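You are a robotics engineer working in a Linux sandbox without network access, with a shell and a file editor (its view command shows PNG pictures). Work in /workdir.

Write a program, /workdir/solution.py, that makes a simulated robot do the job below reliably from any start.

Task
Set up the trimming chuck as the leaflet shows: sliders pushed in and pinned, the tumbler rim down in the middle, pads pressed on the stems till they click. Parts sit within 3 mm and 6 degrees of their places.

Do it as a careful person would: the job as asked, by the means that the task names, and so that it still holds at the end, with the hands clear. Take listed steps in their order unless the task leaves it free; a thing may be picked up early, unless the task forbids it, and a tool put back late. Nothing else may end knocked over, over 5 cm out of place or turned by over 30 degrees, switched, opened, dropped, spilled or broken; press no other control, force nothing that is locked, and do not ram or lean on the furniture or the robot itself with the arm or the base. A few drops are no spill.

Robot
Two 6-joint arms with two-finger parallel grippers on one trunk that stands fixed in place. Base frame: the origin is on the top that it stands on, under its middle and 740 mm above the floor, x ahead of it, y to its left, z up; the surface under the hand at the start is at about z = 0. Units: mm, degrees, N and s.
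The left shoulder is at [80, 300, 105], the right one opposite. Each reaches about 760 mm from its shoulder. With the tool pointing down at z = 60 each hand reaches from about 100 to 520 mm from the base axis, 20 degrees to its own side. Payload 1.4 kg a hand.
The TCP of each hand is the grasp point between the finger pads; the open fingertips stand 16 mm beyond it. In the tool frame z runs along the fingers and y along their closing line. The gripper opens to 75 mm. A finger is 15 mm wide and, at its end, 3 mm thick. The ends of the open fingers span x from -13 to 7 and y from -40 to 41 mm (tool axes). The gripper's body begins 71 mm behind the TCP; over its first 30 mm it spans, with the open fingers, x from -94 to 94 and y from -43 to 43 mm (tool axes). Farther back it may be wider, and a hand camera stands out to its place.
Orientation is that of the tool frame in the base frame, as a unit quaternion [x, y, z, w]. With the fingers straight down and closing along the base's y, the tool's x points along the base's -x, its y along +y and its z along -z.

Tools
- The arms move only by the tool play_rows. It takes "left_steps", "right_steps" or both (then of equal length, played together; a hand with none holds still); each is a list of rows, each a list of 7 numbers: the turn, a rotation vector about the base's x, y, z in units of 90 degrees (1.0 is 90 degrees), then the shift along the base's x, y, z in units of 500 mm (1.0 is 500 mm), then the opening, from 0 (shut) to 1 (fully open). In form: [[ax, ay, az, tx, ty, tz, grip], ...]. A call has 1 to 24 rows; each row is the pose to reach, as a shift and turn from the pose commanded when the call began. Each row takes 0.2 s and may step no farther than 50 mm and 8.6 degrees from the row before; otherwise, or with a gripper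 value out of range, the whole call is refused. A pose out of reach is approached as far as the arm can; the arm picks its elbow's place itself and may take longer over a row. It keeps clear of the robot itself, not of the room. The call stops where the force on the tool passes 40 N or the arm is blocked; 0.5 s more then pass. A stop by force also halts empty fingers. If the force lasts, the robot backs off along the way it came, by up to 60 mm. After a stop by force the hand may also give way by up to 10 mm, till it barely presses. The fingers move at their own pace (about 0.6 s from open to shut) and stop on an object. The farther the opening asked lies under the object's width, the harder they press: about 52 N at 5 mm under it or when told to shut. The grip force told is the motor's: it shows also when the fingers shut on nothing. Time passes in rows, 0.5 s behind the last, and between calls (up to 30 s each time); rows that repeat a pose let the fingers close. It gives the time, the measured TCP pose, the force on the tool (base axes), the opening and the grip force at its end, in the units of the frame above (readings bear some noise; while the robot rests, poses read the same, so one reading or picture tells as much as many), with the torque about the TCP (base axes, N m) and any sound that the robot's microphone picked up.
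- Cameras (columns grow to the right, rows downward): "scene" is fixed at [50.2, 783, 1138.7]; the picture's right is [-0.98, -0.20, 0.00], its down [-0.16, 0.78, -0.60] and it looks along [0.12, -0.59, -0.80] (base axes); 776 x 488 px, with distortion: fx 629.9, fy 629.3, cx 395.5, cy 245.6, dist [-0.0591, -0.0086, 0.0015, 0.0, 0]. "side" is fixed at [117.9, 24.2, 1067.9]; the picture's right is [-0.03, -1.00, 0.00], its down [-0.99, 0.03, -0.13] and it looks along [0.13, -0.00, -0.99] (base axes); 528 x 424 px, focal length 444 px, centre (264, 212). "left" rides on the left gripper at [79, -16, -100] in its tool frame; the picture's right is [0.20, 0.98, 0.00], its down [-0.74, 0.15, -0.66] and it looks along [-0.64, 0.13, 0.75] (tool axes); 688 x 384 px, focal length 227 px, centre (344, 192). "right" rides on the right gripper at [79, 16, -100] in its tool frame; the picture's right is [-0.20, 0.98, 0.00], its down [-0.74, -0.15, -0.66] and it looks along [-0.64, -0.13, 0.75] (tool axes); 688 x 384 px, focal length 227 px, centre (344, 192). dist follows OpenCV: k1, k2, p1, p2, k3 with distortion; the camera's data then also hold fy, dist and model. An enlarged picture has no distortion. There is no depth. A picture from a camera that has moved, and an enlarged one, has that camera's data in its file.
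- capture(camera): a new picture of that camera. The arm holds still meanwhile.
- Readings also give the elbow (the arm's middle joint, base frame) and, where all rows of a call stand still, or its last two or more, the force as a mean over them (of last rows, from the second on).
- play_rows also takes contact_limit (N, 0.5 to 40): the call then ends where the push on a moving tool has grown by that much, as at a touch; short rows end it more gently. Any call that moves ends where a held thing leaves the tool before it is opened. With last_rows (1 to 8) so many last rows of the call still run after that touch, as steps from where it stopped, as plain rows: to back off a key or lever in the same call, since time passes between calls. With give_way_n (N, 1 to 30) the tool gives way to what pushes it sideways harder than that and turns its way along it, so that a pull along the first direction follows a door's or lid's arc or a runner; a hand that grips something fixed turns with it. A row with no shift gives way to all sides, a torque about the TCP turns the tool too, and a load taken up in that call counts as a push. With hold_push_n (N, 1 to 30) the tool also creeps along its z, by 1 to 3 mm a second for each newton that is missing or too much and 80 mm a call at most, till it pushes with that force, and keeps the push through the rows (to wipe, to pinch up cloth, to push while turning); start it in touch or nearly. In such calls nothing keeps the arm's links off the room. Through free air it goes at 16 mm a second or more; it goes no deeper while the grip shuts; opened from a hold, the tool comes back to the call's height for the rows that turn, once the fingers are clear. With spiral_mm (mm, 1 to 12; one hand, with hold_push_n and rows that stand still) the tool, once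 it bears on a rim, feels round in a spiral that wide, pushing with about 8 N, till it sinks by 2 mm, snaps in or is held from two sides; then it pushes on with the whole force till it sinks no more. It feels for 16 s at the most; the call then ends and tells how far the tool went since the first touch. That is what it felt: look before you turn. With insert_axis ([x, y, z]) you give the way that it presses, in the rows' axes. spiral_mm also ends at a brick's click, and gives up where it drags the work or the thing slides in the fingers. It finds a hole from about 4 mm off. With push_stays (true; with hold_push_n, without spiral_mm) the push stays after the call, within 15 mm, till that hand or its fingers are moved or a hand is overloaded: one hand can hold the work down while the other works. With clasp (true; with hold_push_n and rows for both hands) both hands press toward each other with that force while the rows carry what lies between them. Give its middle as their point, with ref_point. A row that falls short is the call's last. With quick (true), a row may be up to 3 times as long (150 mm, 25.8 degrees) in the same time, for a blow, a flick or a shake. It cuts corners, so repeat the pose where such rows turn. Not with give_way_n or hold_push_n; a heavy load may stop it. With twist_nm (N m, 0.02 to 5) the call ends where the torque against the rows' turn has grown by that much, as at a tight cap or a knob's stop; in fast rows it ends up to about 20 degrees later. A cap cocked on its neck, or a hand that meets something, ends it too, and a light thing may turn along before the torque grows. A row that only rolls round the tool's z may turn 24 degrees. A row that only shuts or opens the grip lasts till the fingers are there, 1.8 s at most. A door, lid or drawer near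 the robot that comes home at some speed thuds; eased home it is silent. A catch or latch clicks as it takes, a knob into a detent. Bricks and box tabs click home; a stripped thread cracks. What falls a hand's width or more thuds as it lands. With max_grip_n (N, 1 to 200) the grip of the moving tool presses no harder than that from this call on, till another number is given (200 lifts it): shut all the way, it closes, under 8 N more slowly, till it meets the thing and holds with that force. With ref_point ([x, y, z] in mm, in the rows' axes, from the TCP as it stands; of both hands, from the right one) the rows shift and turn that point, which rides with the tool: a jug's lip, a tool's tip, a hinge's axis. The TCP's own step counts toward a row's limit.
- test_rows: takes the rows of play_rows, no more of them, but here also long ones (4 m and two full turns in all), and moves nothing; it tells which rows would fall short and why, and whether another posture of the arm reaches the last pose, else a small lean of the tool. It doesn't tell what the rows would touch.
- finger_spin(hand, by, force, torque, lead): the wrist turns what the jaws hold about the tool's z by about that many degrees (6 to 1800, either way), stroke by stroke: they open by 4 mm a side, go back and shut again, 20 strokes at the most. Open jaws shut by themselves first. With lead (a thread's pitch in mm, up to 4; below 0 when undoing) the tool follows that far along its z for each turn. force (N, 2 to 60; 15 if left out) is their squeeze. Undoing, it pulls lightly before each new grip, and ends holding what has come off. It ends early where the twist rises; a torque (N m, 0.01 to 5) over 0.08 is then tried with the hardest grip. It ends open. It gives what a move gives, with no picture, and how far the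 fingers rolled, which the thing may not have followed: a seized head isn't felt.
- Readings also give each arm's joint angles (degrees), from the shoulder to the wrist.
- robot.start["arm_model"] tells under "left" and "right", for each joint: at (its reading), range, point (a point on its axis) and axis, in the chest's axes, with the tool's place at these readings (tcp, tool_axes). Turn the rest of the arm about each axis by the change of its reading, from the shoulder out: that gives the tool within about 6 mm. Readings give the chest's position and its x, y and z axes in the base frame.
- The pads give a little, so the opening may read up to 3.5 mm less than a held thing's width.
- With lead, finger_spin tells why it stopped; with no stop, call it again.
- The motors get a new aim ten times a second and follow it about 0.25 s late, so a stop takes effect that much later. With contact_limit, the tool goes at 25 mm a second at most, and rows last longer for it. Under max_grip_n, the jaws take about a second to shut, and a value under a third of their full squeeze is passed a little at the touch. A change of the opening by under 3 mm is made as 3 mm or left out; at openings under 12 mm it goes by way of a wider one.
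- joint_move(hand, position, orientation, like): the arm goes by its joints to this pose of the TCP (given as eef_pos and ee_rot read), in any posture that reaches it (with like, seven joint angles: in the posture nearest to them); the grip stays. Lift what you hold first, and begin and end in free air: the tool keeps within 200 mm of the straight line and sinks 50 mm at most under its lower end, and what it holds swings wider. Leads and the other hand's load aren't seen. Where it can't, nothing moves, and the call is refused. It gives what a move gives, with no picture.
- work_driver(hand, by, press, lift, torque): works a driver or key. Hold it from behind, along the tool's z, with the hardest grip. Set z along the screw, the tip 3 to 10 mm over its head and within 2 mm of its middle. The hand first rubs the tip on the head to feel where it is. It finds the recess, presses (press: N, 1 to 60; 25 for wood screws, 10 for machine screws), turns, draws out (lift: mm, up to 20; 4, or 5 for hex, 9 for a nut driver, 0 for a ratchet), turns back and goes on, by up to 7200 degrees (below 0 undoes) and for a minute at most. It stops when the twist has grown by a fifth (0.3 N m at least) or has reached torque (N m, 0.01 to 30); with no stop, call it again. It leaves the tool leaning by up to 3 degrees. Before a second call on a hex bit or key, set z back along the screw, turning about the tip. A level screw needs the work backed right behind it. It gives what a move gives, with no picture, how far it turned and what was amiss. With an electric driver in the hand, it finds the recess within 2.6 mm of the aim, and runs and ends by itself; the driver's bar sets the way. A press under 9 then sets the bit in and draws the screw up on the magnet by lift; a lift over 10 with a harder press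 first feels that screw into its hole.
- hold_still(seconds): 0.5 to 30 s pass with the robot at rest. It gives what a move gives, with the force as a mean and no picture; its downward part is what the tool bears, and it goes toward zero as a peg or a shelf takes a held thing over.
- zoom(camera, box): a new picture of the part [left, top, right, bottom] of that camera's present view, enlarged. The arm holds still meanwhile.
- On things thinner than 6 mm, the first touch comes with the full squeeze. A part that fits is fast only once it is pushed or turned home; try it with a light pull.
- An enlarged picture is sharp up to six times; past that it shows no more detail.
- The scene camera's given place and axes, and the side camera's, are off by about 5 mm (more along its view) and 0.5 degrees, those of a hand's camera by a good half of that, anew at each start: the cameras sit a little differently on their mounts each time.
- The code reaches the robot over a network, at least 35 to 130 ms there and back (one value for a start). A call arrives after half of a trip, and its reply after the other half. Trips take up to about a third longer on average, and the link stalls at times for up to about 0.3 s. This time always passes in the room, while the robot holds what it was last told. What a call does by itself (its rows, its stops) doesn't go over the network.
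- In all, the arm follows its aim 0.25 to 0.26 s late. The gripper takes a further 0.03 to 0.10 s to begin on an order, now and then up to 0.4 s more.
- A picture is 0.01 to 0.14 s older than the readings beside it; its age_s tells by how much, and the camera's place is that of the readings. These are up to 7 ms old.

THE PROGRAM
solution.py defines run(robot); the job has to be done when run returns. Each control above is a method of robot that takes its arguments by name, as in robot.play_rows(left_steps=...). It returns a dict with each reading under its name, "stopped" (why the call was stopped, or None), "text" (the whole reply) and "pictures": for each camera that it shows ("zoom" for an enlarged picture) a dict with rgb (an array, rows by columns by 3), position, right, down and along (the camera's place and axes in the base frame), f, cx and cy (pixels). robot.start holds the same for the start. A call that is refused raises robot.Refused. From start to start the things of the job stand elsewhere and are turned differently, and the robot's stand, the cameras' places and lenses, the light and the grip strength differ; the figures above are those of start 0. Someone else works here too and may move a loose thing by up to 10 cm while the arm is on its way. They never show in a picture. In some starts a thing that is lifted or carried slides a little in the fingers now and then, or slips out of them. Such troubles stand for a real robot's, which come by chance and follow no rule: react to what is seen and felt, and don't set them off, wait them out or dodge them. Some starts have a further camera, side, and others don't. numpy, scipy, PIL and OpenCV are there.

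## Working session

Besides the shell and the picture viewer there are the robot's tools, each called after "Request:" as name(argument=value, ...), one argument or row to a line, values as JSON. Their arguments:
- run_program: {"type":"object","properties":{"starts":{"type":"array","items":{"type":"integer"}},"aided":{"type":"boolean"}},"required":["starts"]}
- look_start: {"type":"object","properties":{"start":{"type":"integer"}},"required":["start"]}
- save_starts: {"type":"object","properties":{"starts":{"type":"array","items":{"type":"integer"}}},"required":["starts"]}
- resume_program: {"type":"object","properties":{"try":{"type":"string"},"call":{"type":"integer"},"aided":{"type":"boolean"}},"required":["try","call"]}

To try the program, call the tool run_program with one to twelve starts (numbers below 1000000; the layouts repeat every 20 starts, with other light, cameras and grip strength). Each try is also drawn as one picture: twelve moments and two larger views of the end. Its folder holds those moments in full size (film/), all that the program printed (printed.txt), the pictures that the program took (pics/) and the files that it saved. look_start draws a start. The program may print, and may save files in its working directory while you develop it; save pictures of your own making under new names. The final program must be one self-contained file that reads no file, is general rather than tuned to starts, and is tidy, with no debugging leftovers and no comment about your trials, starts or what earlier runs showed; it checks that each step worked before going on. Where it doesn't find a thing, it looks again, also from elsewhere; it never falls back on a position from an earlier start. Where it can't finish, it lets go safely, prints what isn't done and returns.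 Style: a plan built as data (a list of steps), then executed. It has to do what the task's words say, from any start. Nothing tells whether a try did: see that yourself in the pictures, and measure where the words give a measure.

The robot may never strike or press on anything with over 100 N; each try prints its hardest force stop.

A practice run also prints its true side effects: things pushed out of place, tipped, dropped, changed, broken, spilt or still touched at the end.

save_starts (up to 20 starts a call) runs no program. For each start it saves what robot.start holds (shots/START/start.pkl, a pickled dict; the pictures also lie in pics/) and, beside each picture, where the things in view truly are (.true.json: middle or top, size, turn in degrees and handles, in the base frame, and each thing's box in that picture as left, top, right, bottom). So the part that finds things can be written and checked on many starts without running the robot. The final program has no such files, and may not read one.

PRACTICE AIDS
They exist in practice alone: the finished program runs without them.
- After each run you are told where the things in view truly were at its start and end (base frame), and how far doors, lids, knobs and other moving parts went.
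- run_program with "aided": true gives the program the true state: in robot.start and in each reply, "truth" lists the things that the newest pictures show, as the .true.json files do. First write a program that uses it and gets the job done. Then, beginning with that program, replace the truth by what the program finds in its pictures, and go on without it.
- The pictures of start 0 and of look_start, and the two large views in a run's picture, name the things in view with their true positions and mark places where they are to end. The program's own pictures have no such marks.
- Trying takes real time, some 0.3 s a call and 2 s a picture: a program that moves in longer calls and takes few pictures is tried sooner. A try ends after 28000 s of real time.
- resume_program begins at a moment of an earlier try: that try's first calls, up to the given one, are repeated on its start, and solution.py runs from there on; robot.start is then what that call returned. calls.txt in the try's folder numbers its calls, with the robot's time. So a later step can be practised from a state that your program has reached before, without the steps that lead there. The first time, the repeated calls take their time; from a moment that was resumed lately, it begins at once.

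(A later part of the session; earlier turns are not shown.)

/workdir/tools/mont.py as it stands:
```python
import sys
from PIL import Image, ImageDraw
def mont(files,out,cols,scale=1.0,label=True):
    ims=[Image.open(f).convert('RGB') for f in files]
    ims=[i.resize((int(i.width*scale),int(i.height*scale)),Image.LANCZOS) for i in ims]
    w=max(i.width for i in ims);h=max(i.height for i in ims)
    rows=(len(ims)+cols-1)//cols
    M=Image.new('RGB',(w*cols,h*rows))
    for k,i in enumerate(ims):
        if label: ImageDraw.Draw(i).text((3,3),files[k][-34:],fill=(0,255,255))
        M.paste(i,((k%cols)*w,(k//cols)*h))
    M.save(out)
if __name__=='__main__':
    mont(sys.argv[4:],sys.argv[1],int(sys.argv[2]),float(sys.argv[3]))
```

View /workdir/v/a.png

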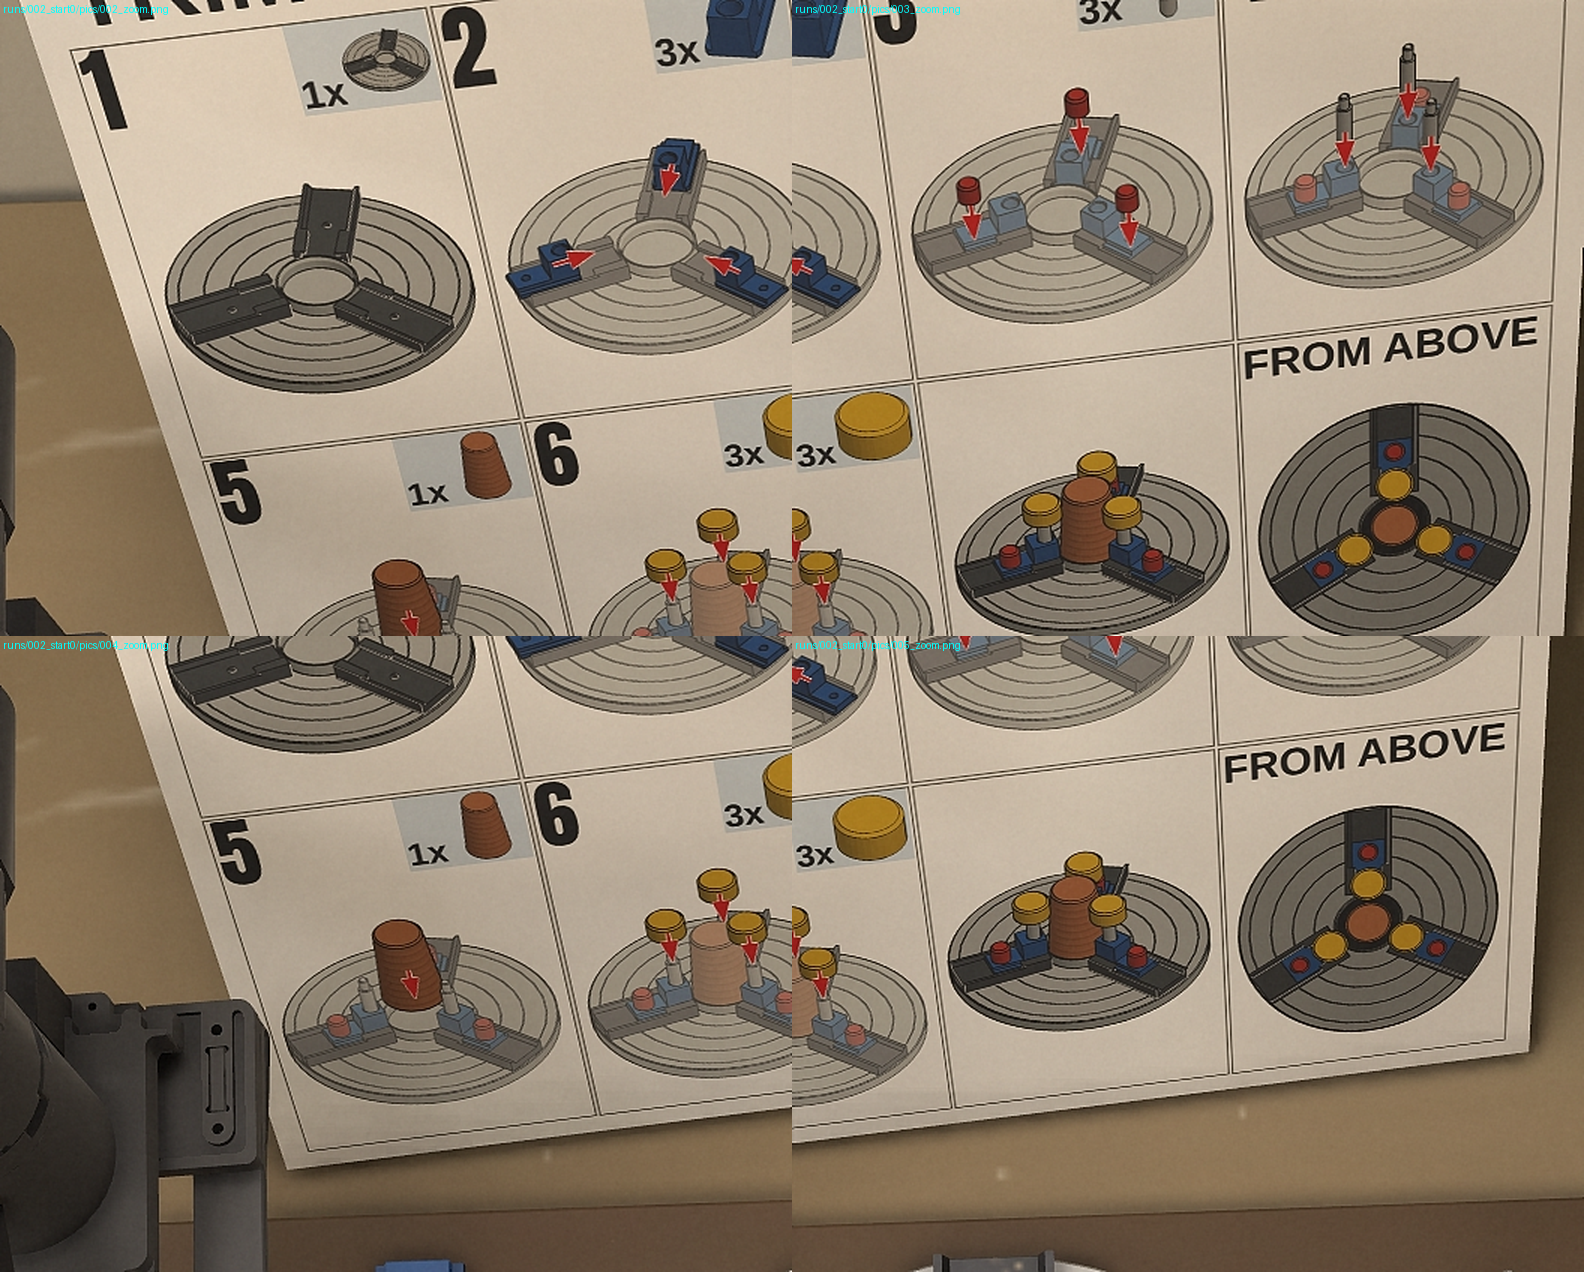

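View /workdir/v/b.png

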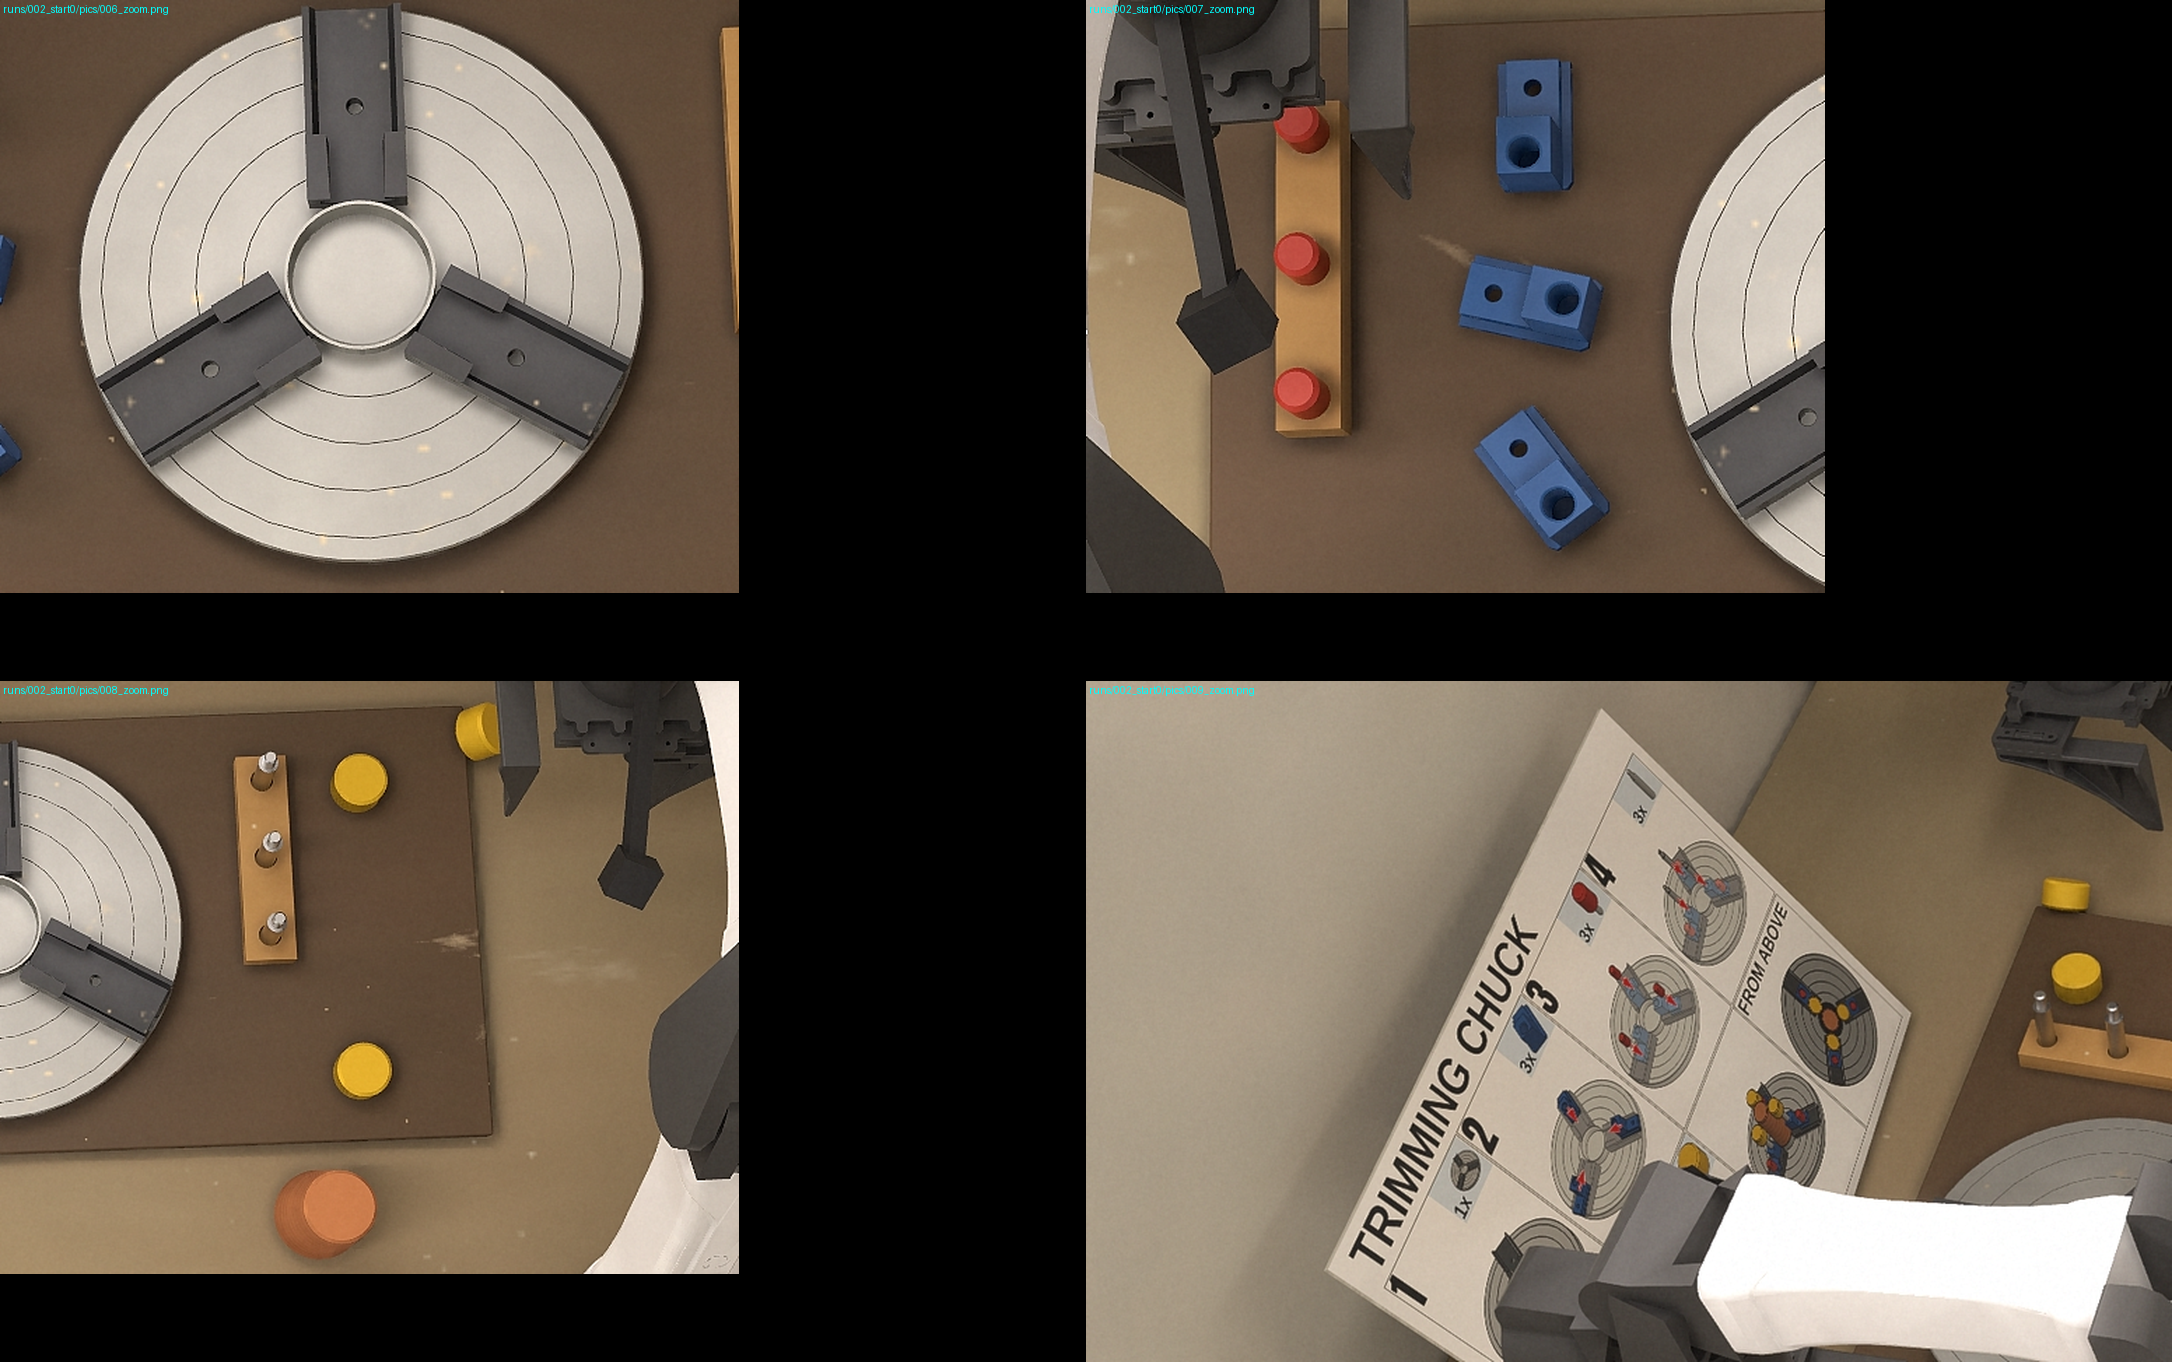

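```bash
cd /workdir; cat > tools/lay.py <<'E'
import json,glob,pickle
for s in range(20):
    T={}
    for f in glob.glob(f'shots/{s}/pics/*.true.json'):
        for t in json.load(open(f))['things']:
            T[(t['name'],tuple(t['centre']))]=t
    st=pickle.load(open(f'shots/{s}/start.pkl','rb'))
    print('---',s,list(st['pictures']),st['pictures']['scene']['position'],st['left_eef_pos'],st['right_eef_pos'],st['chest position'])
    names=sorted(set(k[0] for k in T))
    for n in names:
        L=[t for k,t in T.items() if k[0]==n]
        print('  ',n,[int(x) for x in L[0]['size']],' '.join('(%d,%d,%d|%d%s)'%(*t['centre'],t['yaw'],(' T%d'%t['tilt'] if t['tilt'] else '')) for t in L))
E
python3 tools/lay.py; python3 tools/mont.py v/a.png 4 0.62 $(for i in $(seq 0 19); do echo shots/$i/pics/000_scene.png; done)
```

```text
--- 0 ['scene', 'right', 'left', 'side'] [  50.2  783.  1138.7] [397.8, 295.8, 122.5] [398.0, -295.4, 124.0] [0.0, 0.1, 104.9]
   chuck board [620, 280, 28] (355,50,14|-90)
   chuck leaflet [420, 193, 265] (629,72,133|-85)
   chuck plate [240, 240, 32] (355,50,28|-90)
   jaw pad [34, 34, 20] (475,-270,17|10 T40) (442,-187,22|79) (257,-178,22|-103)
   jaw slider [54, 30, 28] (448,225,26|0) (373,228,26|76) (301,224,26|36)
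   jaw stem [12, 12, 60] (445,-125,42|-90) (395,-125,42|-90) (345,-125,42|-90)
   locking pin [18, 18, 33] (445,315,30|-90) (390,315,30|-90) (335,315,30|-90)
   upturned tumbler [56, 56, 85] (170,-149,43|125)
--- 1 ['scene', 'right', 'left', 'side'] [ 346.2 1076.8 1414.3] [396.3, 296.2, 121.3] [397.2, -295.2, 124.3] [0.0, -0.1, 104.9]
   chuck board [620, 280, 28] (355,50,14|-90)
   chuck leaflet [420, 193, 265] (637,82,133|-91)
   chuck plate [240, 240, 32] (355,50,28|-90)
   jaw pad [34, 34, 20] (478,-255,22|-180) (315,-259,22|-73) (314,-205,22|90)
   jaw slider [54, 30, 28] (488,234,26|-165) (360,225,26|0) (244,226,26|11)
   jaw stem [12, 12, 60] (445,-125,42|-90) (395,-125,42|-90) (345,-125,42|-90)
   locking pin [18, 18, 33] (445,315,30|-90) (390,315,30|-90) (335,315,30|-90)
   upturned tumbler [56, 56, 85] (175,-100,43|138)
--- 2 ['scene', 'right', 'left', 'side'] [ -94.3  788.9 1016. ] [396.6, 295.6, 121.3] [396.9, -295.1, 124.2] [-0.0, 0.0, 104.9]
   chuck board [620, 280, 28] (355,50,14|-90)
   chuck leaflet [420, 193, 265] (626,85,133|-86)
   chuck plate [240, 240, 32] (355,50,28|-90)
   jaw pad [34, 34, 20] (406,-192,22|-161) (341,-272,16|88 T32) (314,-205,22|90)
   jaw slider [54, 30, 28] (448,225,26|0) (360,225,26|0) (272,225,26|0)
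   jaw stem [12, 12, 60] (445,-125,42|-90) (395,-125,42|-90) (345,-125,42|-90)
   locking pin [18, 18, 33] (488,301,29|-27) (390,315,30|-90) (335,315,30|-90)
   upturned tumbler [56, 56, 85] (260,-140,55|-90)
--- 3 ['scene', 'right', 'left', 'side'] [-121.5 -435.4  834.2] [397.5, 295.4, 119.7] [396.6, -295.2, 123.9] [0.0, 0.1, 105.1]
   chuck board [620, 280, 28] (355,150,14|-90)
   chuck leaflet [420, 193, 265] (625,180,133|-90)
   chuck plate [240, 240, 32] (355,150,28|-90)
   jaw pad [34, 34, 20] (516,-110,17|-95 T90) (421,-180,17|-178 T90) (314,-105,22|90)
   jaw slider [54, 30, 28] (448,325,26|0) (360,325,26|0) (185,0,14|-91)
   jaw stem [12, 12, 60] (445,-25,42|-90) (395,-25,42|-90) (345,-25,42|-90)
   locking pin [18, 18, 33] (445,415,30|-90) (390,415,30|-90) (335,415,30|-90)
   upturned tumbler [56, 56, 85] (260,-40,55|-90)
--- 4 ['scene', 'right', 'left', 'side'] [-34.1 638.4 779.8] [398.2, 295.6, 117.6] [398.6, -295.5, 123.9] [0.1, -0.0, 105.1]
   chuck board [620, 280, 28] (355,50,14|-90)
   chuck leaflet [420, 193, 265] (638,164,133|-91)
   chuck plate [240, 240, 32] (355,50,28|-90)
   jaw pad [34, 34, 20] (450,-205,22|90) (493,-271,17|-155 T36) (310,-236,22|14)
   jaw slider [54, 30, 28] (453,232,26|111) (368,262,26|76) (219,242,26|126)
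   jaw stem [12, 12, 60] (445,-125,42|-90) (395,-125,42|-90) (345,-125,42|-90)
   locking pin [18, 18, 33] (445,315,30|-90) (390,315,30|-90) (335,315,30|-90)
   upturned tumbler [56, 56, 85] (182,-137,43|89)
--- 5 ['scene', 'right', 'left', 'side'] [-155.1 -419.5  879.3] [396.4, 294.9, 120.5] [396.0, -295.0, 124.3] [-0.0, 0.1, 104.9]
   chuck board [620, 280, 28] (305,50,14|-90)
   chuck leaflet [420, 193, 265] (585,36,133|-89)
   chuck plate [240, 240, 32] (305,50,28|-90)
   jaw pad [34, 34, 20] (454,-250,17|136 T46) (344,-204,22|4) (264,-205,22|90)
   jaw slider [54, 30, 28] (441,249,26|-9) (313,245,26|156) (135,238,19|-129 T27)
   jaw stem [12, 12, 60] (395,-125,42|-90) (345,-125,42|-90) (295,-125,42|-90)
   locking pin [18, 18, 33] (395,315,30|-90) (340,315,30|-90) (285,315,30|-90)
   upturned tumbler [56, 56, 85] (210,-140,55|-90)
--- 6 ['scene', 'right', 'left', 'side'] [506.6 613.9 779.3] [393.2, 296.5, 123.3] [396.2, -295.6, 124.4] [0.0, -0.0, 104.9]
   chuck board [620, 280, 28] (355,50,14|-90)
   chuck leaflet [420, 193, 265] (618,74,133|-89)
   chuck plate [240, 240, 32] (355,50,28|-90)
   jaw pad [34, 34, 20] (506,-244,17|-80 T36) (445,-269,17|132 T44) (196,-194,17|91 T90)
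   jaw slider [54, 30, 28] (454,239,26|-27) (342,224,26|115) (181,213,14|177)
   jaw stem [12, 12, 60] (445,-125,42|-90) (395,-125,42|-90) (345,-125,42|-90)
   locking pin [18, 18, 33] (445,315,30|-90) (390,315,30|-90) (335,315,30|-90)
   upturned tumbler [56, 56, 85] (237,-114,55|5)
--- 7 ['scene', 'right', 'left', 'side'] [-353.   773.1  927.8] [397.3, 295.1, 121.3] [396.9, -295.7, 124.3] [-0.0, -0.0, 105.0]
   chuck board [620, 280, 28] (355,50,14|-90)
   chuck leaflet [420, 193, 265] (627,61,133|-85)
   chuck plate [240, 240, 32] (355,50,28|-90)
   jaw pad [34, 34, 20] (473,-253,22|84) (407,-280,17|177 T90) (285,-181,22|-7)
   jaw slider [54, 30, 28] (448,225,26|0) (360,225,26|0) (272,211,26|92)
   jaw stem [12, 12, 60] (445,-125,42|-90) (395,-125,42|-90) (345,-125,42|-90)
   locking pin [18, 18, 33] (445,315,30|-90) (390,315,30|-90) (335,315,30|-90)
   upturned tumbler [56, 56, 85] (130,-140,24|78 T95)
--- 8 ['scene', 'right', 'left', 'side'] [-611.7  725.2  790.8] [392.8, 296.1, 125.0] [399.0, -295.8, 126.3] [-0.1, -0.0, 104.8]
   chuck board [620, 280, 28] (305,0,14|-90)
   chuck plate [240, 240, 32] (305,0,28|-90)
   jaw pad [34, 34, 20] (427,-321,17|50 T36) (317,-276,22|-93) (231,-220,22|-41)
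   jaw slider [54, 30, 28] (428,209,26|-166) (310,175,26|0) (160,180,25|43 T26)
   jaw stem [12, 12, 60] (395,-175,42|-90) (345,-175,42|-90) (295,-175,42|-90)
   locking pin [18, 18, 33] (395,265,30|-90) (340,265,30|-90) (285,265,30|-90)Traceback (most recent call last):
  File "/workdir/tools/lay.py", line 12, in <module>
    print('  ',n,[int(x) for x in L[0]['size']],' '.join('(%d,%d,%d|%d%s)'%(*t['centre'],t['yaw'],(' T%d'%t['tilt'] if t['tilt'] else '')) for t in L))
                                  ~~~~^^^^^^^^
KeyError: 'size'
```

View /workdir/v/a.png

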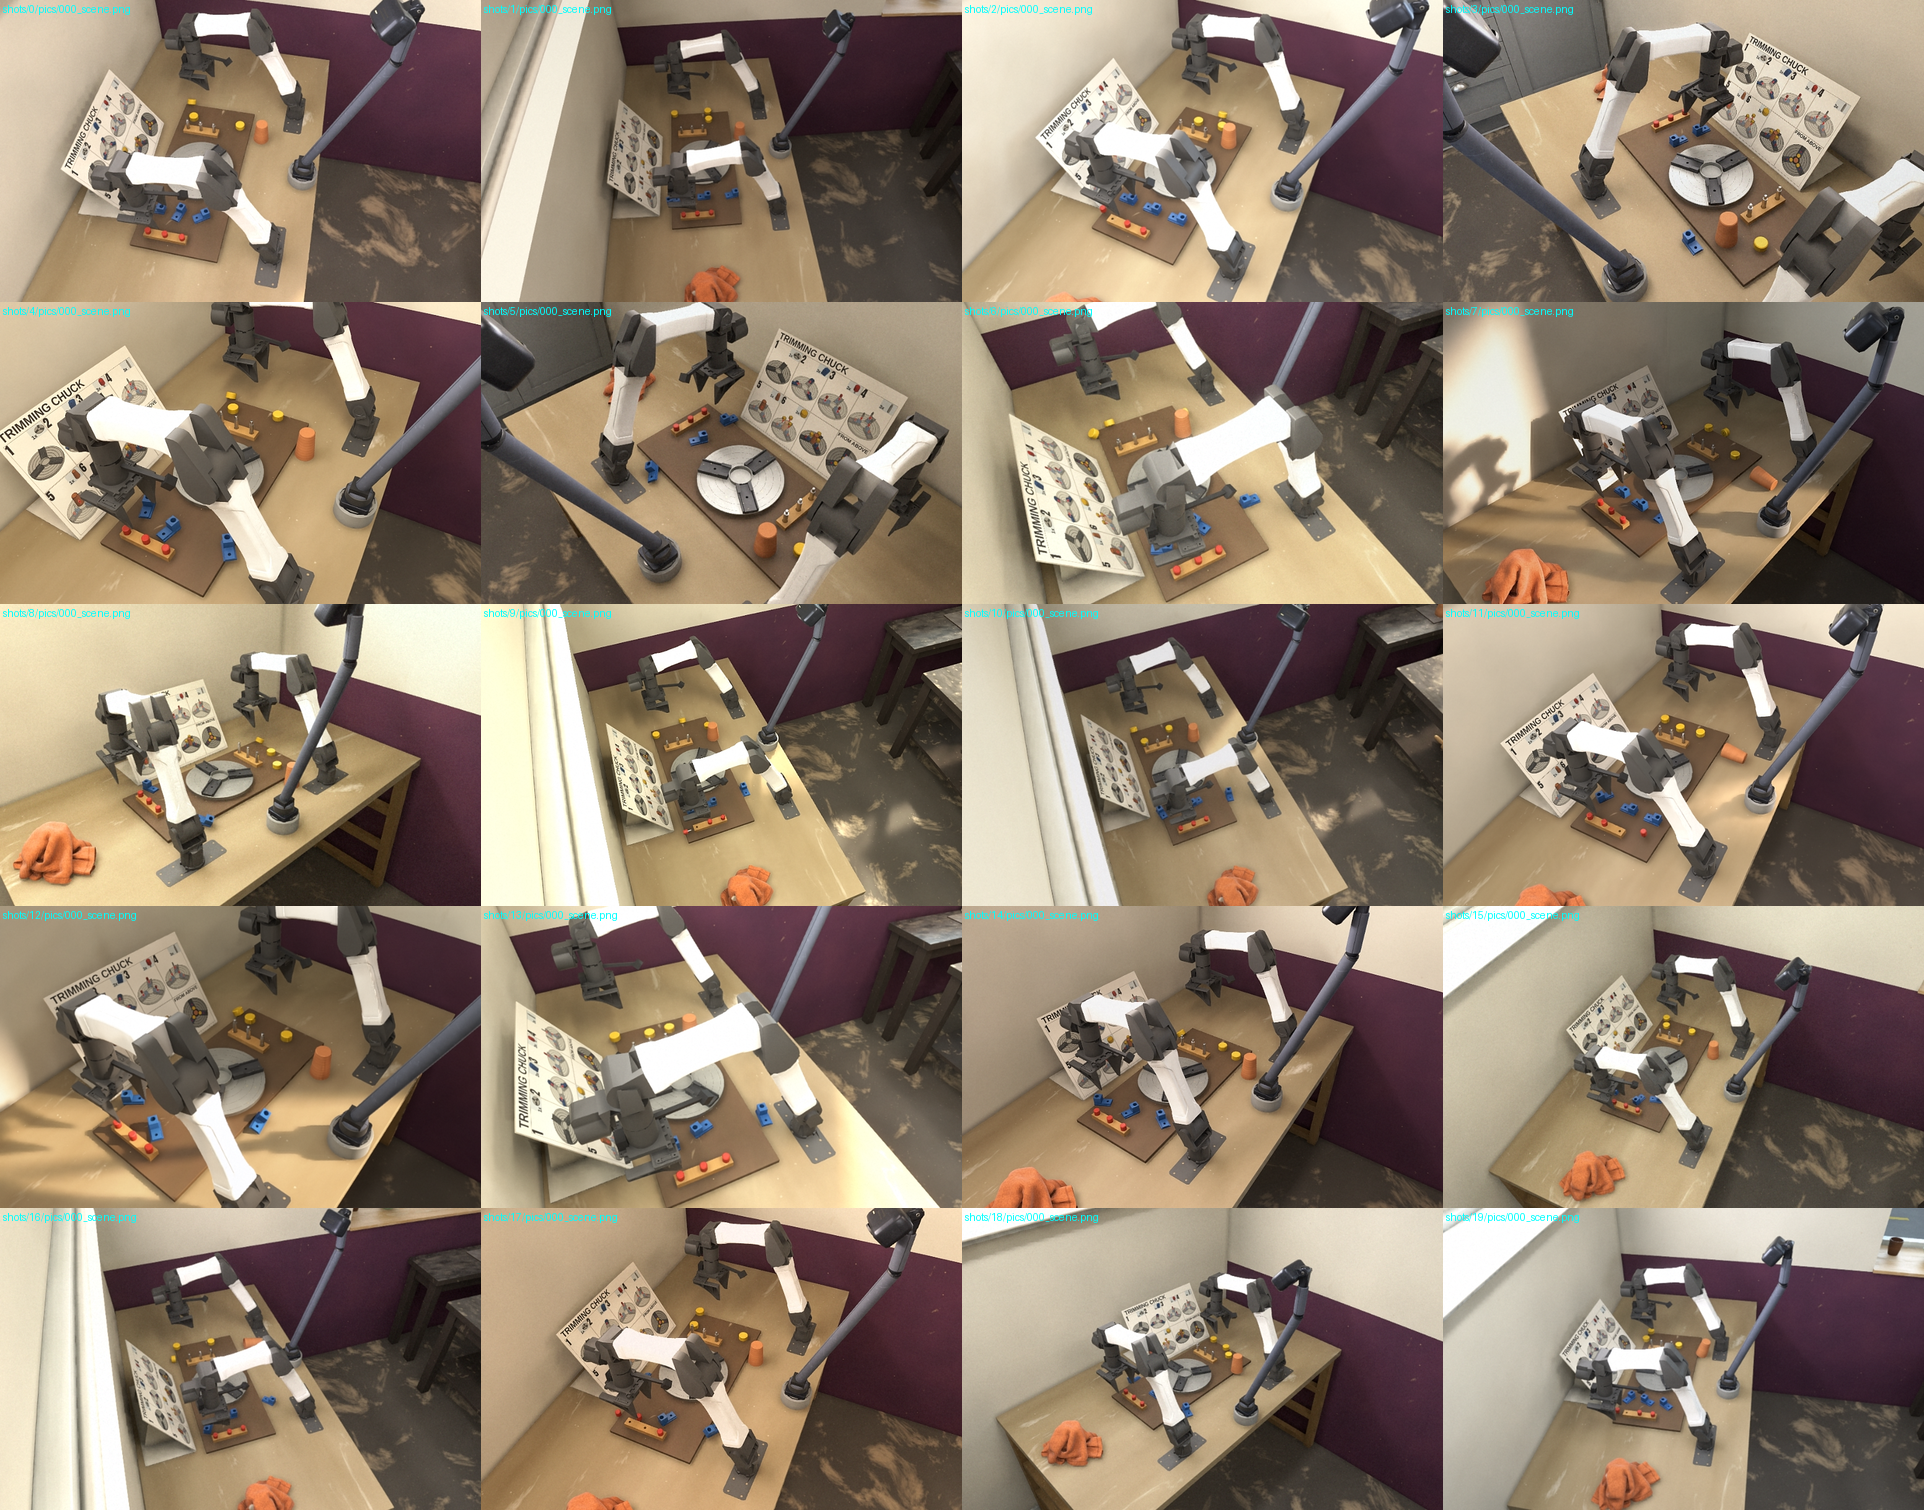

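```bash
cd /workdir; cat > tools/lay.py <<'E'
import json,glob,pickle,sys
for s in [int(a) for a in sys.argv[1:]]:
    T={}
    for f in glob.glob(f'shots/{s}/pics/*.true.json'):
        for t in json.load(open(f))['things']:
            if 'size' not in t: print(t); continue
            T[(t['name'],tuple(t['centre']))]=t
    st=pickle.load(open(f'shots/{s}/start.pkl','rb'))
    print('---',s,'side' in st['pictures'] and st['pictures']['side']['position'])
    names=sorted(set(k[0] for k in T))
    for n in names:
        if n in('chuck board',):continue
        L=[t for k,t in T.items() if k[0]==n]
        print('  ',n.split()[-1],' '.join('(%d,%d,%d|%d%s)'%(*t['centre'],t['yaw'],(' T%d'%t['tilt'] if t['tilt'] else '')) for t in L))
E
python3 tools/lay.py $(seq 8 19); python3 tools/mont.py v/a.png 4 0.95 $(for i in $(seq 0 19); do ls shots/$i/pics/000_side.png; done)
```

```text
{'name': 'orange t-shirt', 'centre': [314.0, 582.0, 32.0], 'corners': [[197.0, 534.0, 8.0], [280.0, 483.0, 2.0], [414.0, 653.0, 4.0], [365.0, 683.0, 4.0]], 'top_z': 111.0, 'own_corners': [[309.0, 661.0, 1.0], [319.0, 589.0, 1.0], [216.0, 532.0, 1.0], [391.0, 637.0, 1.0]], 'lies_open': 0.21, 'neck': [292.0, 498.0, 5.0], 'box': [57, 84, 127, 142]}
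{'name': 'orange t-shirt', 'centre': [314.0, 582.0, 32.0], 'corners': [[197.0, 534.0, 8.0], [280.0, 483.0, 2.0], [414.0, 653.0, 4.0], [365.0, 683.0, 4.0]], 'top_z': 111.0, 'own_corners': [[309.0, 661.0, 1.0], [319.0, 589.0, 1.0], [216.0, 532.0, 1.0], [391.0, 637.0, 1.0]], 'lies_open': 0.21, 'neck': [292.0, 498.0, 5.0], 'box': [20, 351, 156, 453]}
{'name': 'orange t-shirt', 'centre': [314.0, 582.0, 32.0], 'corners': [[197.0, 534.0, 8.0], [280.0, 483.0, 2.0], [414.0, 653.0, 4.0], [365.0, 683.0, 4.0]], 'top_z': 111.0, 'own_corners': [[309.0, 661.0, 1.0], [319.0, 589.0, 1.0], [216.0, 532.0, 1.0], [391.0, 637.0, 1.0]], 'lies_open': 0.21, 'neck': [292.0, 498.0, 5.0]}
{'name': 'orange t-shirt', 'centre': [314.0, 582.0, 32.0], 'corners': [[197.0, 534.0, 8.0], [280.0, 483.0, 2.0], [414.0, 653.0, 4.0], [365.0, 683.0, 4.0]], 'top_z': 111.0, 'own_corners': [[309.0, 661.0, 1.0], [319.0, 589.0, 1.0], [216.0, 532.0, 1.0], [391.0, 637.0, 1.0]], 'lies_open': 0.21, 'neck': [292.0, 498.0, 5.0], 'box': [565, 0, 688, 165]}
--- 8 [-213.  -441.6  880.2]
   plate (305,0,28|-90)
   pad (427,-321,17|50 T36) (317,-276,22|-93) (231,-220,22|-41)
   slider (428,209,26|-166) (310,175,26|0) (160,180,25|43 T26)
   stem (395,-175,42|-90) (345,-175,42|-90) (295,-175,42|-90)
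   pin (395,265,30|-90) (340,265,30|-90) (285,265,30|-90)
   tumbler (127,-187,43|130)
--- 9 [-139.8 -417.5  843.3]
   leaflet (623,76,133|-92)
   plate (355,50,28|-90)
   pad (478,-219,22|150) (334,-270,17|100 T38) (230,-189,22|159)
   slider (447,220,26|-88) (360,225,26|0) (197,209,14|90)
   stem (445,-125,42|-90) (395,-125,42|-90) (345,-125,42|-90)
   pin (485,317,21|91 T90) (390,315,30|-90) (335,315,30|-90)
   tumbler (227,-119,55|102)
{'name': 'orange t-shirt', 'centre': [364.0, 632.0, 32.0], 'corners': [[247.0, 584.0, 8.0], [330.0, 533.0, 2.0], [464.0, 703.0, 4.0], [415.0, 733.0, 4.0]], 'top_z': 111.0, 'own_corners': [[359.0, 711.0, 1.0], [369.0, 639.0, 1.0], [266.0, 582.0, 1.0], [441.0, 687.0, 1.0]], 'lies_open': 0.21, 'neck': [342.0, 548.0, 5.0], 'box': [39, 414, 113, 424]}
{'name': 'orange t-shirt', 'centre': [364.0, 632.0, 32.0], 'corners': [[247.0, 584.0, 8.0], [330.0, 533.0, 2.0], [464.0, 703.0, 4.0], [415.0, 733.0, 4.0]], 'top_z': 111.0, 'own_corners': [[359.0, 711.0, 1.0], [369.0, 639.0, 1.0], [266.0, 582.0, 1.0], [441.0, 687.0, 1.0]], 'lies_open': 0.21, 'neck': [342.0, 548.0, 5.0], 'box': [396, 423, 479, 502]}
{'name': 'orange t-shirt', 'centre': [364.0, 632.0, 32.0], 'corners': [[247.0, 584.0, 8.0], [330.0, 533.0, 2.0], [464.0, 703.0, 4.0], [415.0, 733.0, 4.0]], 'top_z': 111.0, 'own_corners': [[359.0, 711.0, 1.0], [369.0, 639.0, 1.0], [266.0, 582.0, 1.0], [441.0, 687.0, 1.0]], 'lies_open': 0.21, 'neck': [342.0, 548.0, 5.0]}
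{'name': 'orange t-shirt', 'centre': [364.0, 632.0, 32.0], 'corners': [[247.0, 584.0, 8.0], [330.0, 533.0, 2.0], [464.0, 703.0, 4.0], [415.0, 733.0, 4.0]], 'top_z': 111.0, 'own_corners': [[359.0, 711.0, 1.0], [369.0, 639.0, 1.0], [266.0, 582.0, 1.0], [441.0, 687.0, 1.0]], 'lies_open': 0.21, 'neck': [342.0, 548.0, 5.0], 'box': [574, 39, 688, 236]}
--- 10 [ -78.2  727.  1141. ]
   plate (355,50,28|-90)
   pad (446,-173,22|-155) (473,-270,17|-24 T40) (314,-205,22|90)
   slider (491,212,26|102) (342,216,26|-170) (195,235,14|78)
   stem (445,-125,42|-90) (395,-125,42|-90) (345,-125,42|-90)
   pin (445,315,30|-90) (390,315,30|-90) (335,315,30|-90)
   tumbler (223,-116,55|-83)
--- 11 [  91.  -116.2 1046.4]
   leaflet (633,133,133|-93)
   plate (355,50,28|-90)
   pad (478,-220,22|-165) (398,-198,22|91) (314,-205,22|90)
   slider (462,216,26|-119) (360,225,26|0) (272,225,26|0)
   stem (445,-125,42|-90) (395,-125,42|-90) (345,-125,42|-90)
   pin (445,315,30|-90) (390,315,30|-90) (264,291,29|97)
   tumbler (152,-153,24|-96 T95)
--- 12 [  93.4   19.7 1058.9]
   leaflet (635,61,133|-91)
   plate (355,50,28|-90)
   pad (450,-205,22|90) (508,-217,16|-36 T31) (314,-205,22|90)
   slider (488,232,26|-140) (373,265,26|147) (192,89,19|101 T24)
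   stem (445,-125,42|-90) (395,-125,42|-90) (345,-125,42|-90)
   pin (445,315,30|-90) (390,315,30|-90) (335,315,30|-90)
   tumbler (168,-154,43|149)
--- 13 [ -39.4 -162.5 1008.8]
   leaflet (589,34,133|-89)
   plate (305,50,28|-90)
   pad (442,-236,22|19) (332,-205,22|90) (264,-205,22|90)
   slider (398,225,26|0) (305,205,26|-165) (138,230,14|84)
   stem (395,-125,42|-90) (345,-125,42|-90) (295,-125,42|-90)
   pin (395,315,30|-90) (340,315,30|-90) (285,315,30|-90)
   tumbler (210,-140,55|-90)
--- 14 [ -65.5 -133.7 1012.1]
   leaflet (582,119,133|-93)
   plate (305,100,28|-90)
   pad (455,-145,17|-138 T40) (193,-133,22|34) (264,-155,22|90)
   slider (428,309,26|-151) (324,294,26|69) (216,267,26|149)
   stem (395,-75,42|-90) (345,-75,42|-90) (295,-75,42|-90)
   pin (395,365,30|-90) (340,365,30|-90) (285,365,30|-90)
   tumbler (113,-87,43|-138)
{'name': 'orange t-shirt', 'centre': [364.0, 582.0, 32.0], 'corners': [[247.0, 534.0, 8.0], [330.0, 483.0, 2.0], [464.0, 653.0, 4.0], [415.0, 683.0, 4.0]], 'top_z': 111.0, 'own_corners': [[359.0, 661.0, 1.0], [369.0, 589.0, 1.0], [266.0, 532.0, 1.0], [441.0, 637.0, 1.0]], 'lies_open': 0.21, 'neck': [342.0, 498.0, 5.0]}
{'name': 'orange t-shirt', 'centre': [364.0, 582.0, 32.0], 'corners': [[247.0, 534.0, 8.0], [330.0, 483.0, 2.0], [464.0, 653.0, 4.0], [415.0, 683.0, 4.0]], 'top_z': 111.0, 'own_corners': [[359.0, 661.0, 1.0], [369.0, 589.0, 1.0], [266.0, 532.0, 1.0], [441.0, 637.0, 1.0]], 'lies_open': 0.21, 'neck': [342.0, 498.0, 5.0], 'box': [186, 395, 294, 478]}
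{'name': 'orange t-shirt', 'centre': [364.0, 582.0, 32.0], 'corners': [[247.0, 534.0, 8.0], [330.0, 483.0, 2.0], [464.0, 653.0, 4.0], [415.0, 683.0, 4.0]], 'top_z': 111.0, 'own_corners': [[359.0, 661.0, 1.0], [369.0, 589.0, 1.0], [266.0, 532.0, 1.0], [441.0, 637.0, 1.0]], 'lies_open': 0.21, 'neck': [342.0, 498.0, 5.0]}
{'name': 'orange t-shirt', 'centre': [364.0, 582.0, 32.0], 'corners': [[247.0, 534.0, 8.0], [330.0, 483.0, 2.0], [464.0, 653.0, 4.0], [415.0, 683.0, 4.0]], 'top_z': 111.0, 'own_corners': [[359.0, 661.0, 1.0], [369.0, 589.0, 1.0], [266.0, 532.0, 1.0], [441.0, 637.0, 1.0]], 'lies_open': 0.21, 'neck': [342.0, 498.0, 5.0], 'box': [536, 0, 688, 248]}
--- 15 [-69.2 685.8 649.4]
   plate (355,0,28|-90)
   pad (450,-255,22|90) (473,-306,22|174) (314,-263,22|128)
   slider (490,204,26|-5) (363,204,26|-105) (296,173,26|16)
   stem (445,-175,42|-90) (395,-175,42|-90) (345,-175,42|-90)
   pin (445,265,30|-90) (390,265,30|-90) (335,265,30|-90)
   tumbler (167,-172,43|-133)
--- 16 [  41.7 -138.5 1034.7]
   leaflet (631,129,133|-88)
   plate (355,50,28|-90)
   pad (515,-173,17|-93 T90) (484,-250,22|155) (320,-229,22|-168)
   slider (460,256,26|-118) (360,225,26|0) (182,193,14|-50)
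   stem (445,-125,42|-90) (395,-125,42|-90) (345,-125,42|-90)
   pin (445,315,30|-90) (390,315,30|-90) (335,315,30|-90)
   tumbler (131,-154,24|89 T95)
--- 17 [-216.1 -430.6  805.5]
   leaflet (635,50,133|-90)
   plate (355,50,28|-90)
   pad (464,-173,22|-134) (479,-258,22|-48) (263,-189,22|-139)
   slider (511,134,19|-90 T28) (349,251,26|-117) (198,232,21|-119 T17)
   stem (445,-125,42|-90) (395,-125,42|-90) (345,-125,42|-90)
   pin (500,299,17|173) (425,292,29|-32) (335,315,30|-90)
   tumbler (182,-108,43|19)
{'name': 'orange t-shirt', 'centre': [364.0, 582.0, 32.0], 'corners': [[247.0, 534.0, 8.0], [330.0, 483.0, 2.0], [464.0, 653.0, 4.0], [415.0, 683.0, 4.0]], 'top_z': 111.0, 'own_corners': [[359.0, 661.0, 1.0], [369.0, 589.0, 1.0], [266.0, 532.0, 1.0], [441.0, 637.0, 1.0]], 'lies_open': 0.21, 'neck': [342.0, 498.0, 5.0]}
{'name': 'orange t-shirt', 'centre': [364.0, 582.0, 32.0], 'corners': [[247.0, 534.0, 8.0], [330.0, 483.0, 2.0], [464.0, 653.0, 4.0], [415.0, 683.0, 4.0]], 'top_z': 111.0, 'own_corners': [[359.0, 661.0, 1.0], [369.0, 589.0, 1.0], [266.0, 532.0, 1.0], [441.0, 637.0, 1.0]], 'lies_open': 0.21, 'neck': [342.0, 498.0, 5.0], 'box': [127, 343, 228, 416]}
{'name': 'orange t-shirt', 'centre': [364.0, 582.0, 32.0], 'corners': [[247.0, 534.0, 8.0], [330.0, 483.0, 2.0], [464.0, 653.0, 4.0], [415.0, 683.0, 4.0]], 'top_z': 111.0, 'own_corners': [[359.0, 661.0, 1.0], [369.0, 589.0, 1.0], [266.0, 532.0, 1.0], [441.0, 637.0, 1.0]], 'lies_open': 0.21, 'neck': [342.0, 498.0, 5.0]}
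{'name': 'orange t-shirt', 'centre': [364.0, 582.0, 32.0], 'corners': [[247.0, 534.0, 8.0], [330.0, 483.0, 2.0], [464.0, 653.0, 4.0], [415.0, 683.0, 4.0]], 'top_z': 111.0, 'own_corners': [[359.0, 661.0, 1.0], [369.0, 589.0, 1.0], [266.0, 532.0, 1.0], [441.0, 637.0, 1.0]], 'lies_open': 0.21, 'neck': [342.0, 498.0, 5.0], 'box': [533, 7, 688, 252]}
--- 18 [531.6 627.6 708.9]
   leaflet (614,-124,133|-92)
   plate (355,0,28|-90)
   pad (460,-306,22|65) (366,-296,22|-174) (314,-255,22|90)
   slider (513,172,19|-89 T25) (360,175,26|0) (188,148,20|162 T13)
   stem (445,-175,42|-90) (395,-175,42|-90) (345,-175,42|-90)
   pin (445,265,30|-90) (390,265,30|-90) (335,265,30|-90)
   tumbler (216,-201,55|47)
{'name': 'orange t-shirt', 'centre': [314.0, 532.0, 32.0], 'corners': [[197.0, 484.0, 8.0], [280.0, 433.0, 2.0], [414.0, 603.0, 4.0], [365.0, 633.0, 4.0]], 'top_z': 111.0, 'own_corners': [[309.0, 611.0, 1.0], [319.0, 539.0, 1.0], [216.0, 482.0, 1.0], [391.0, 587.0, 1.0]], 'lies_open': 0.21, 'neck': [292.0, 448.0, 5.0], 'box': [0, 273, 87, 352]}
{'name': 'orange t-shirt', 'centre': [314.0, 532.0, 32.0], 'corners': [[197.0, 484.0, 8.0], [280.0, 433.0, 2.0], [414.0, 603.0, 4.0], [365.0, 633.0, 4.0]], 'top_z': 111.0, 'own_corners': [[309.0, 611.0, 1.0], [319.0, 539.0, 1.0], [216.0, 482.0, 1.0], [391.0, 587.0, 1.0]], 'lies_open': 0.21, 'neck': [292.0, 448.0, 5.0], 'box': [238, 404, 351, 493]}
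{'name': 'orange t-shirt', 'centre': [314.0, 532.0, 32.0], 'corners': [[197.0, 484.0, 8.0], [280.0, 433.0, 2.0], [414.0, 603.0, 4.0], [365.0, 633.0, 4.0]], 'top_z': 111.0, 'own_corners': [[309.0, 611.0, 1.0], [319.0, 539.0, 1.0], [216.0, 482.0, 1.0], [391.0, 587.0, 1.0]], 'lies_open': 0.21, 'neck': [292.0, 448.0, 5.0]}
{'name': 'orange t-shirt', 'centre': [314.0, 532.0, 32.0], 'corners': [[197.0, 484.0, 8.0], [280.0, 433.0, 2.0], [414.0, 603.0, 4.0], [365.0, 633.0, 4.0]], 'top_z': 111.0, 'own_corners': [[309.0, 611.0, 1.0], [319.0, 539.0, 1.0], [216.0, 482.0, 1.0], [391.0, 587.0, 1.0]], 'lies_open': 0.21, 'neck': [292.0, 448.0, 5.0], 'box': [529, 0, 688, 175]}
--- 19 [-230.7  225.9 1343.3]
   plate (305,-50,28|-90)
   pad (440,-291,22|-22) (431,-358,22|26) (267,-263,22|-171)
   slider (411,125,26|59) (330,129,26|156) (247,139,26|146)
   stem (395,-225,42|-90) (345,-225,42|-90) (295,-225,42|-90)
   pin (433,215,29|-179) (340,215,30|-90) (285,215,30|-90)
   tumbler (137,-231,48|151 T16)
```

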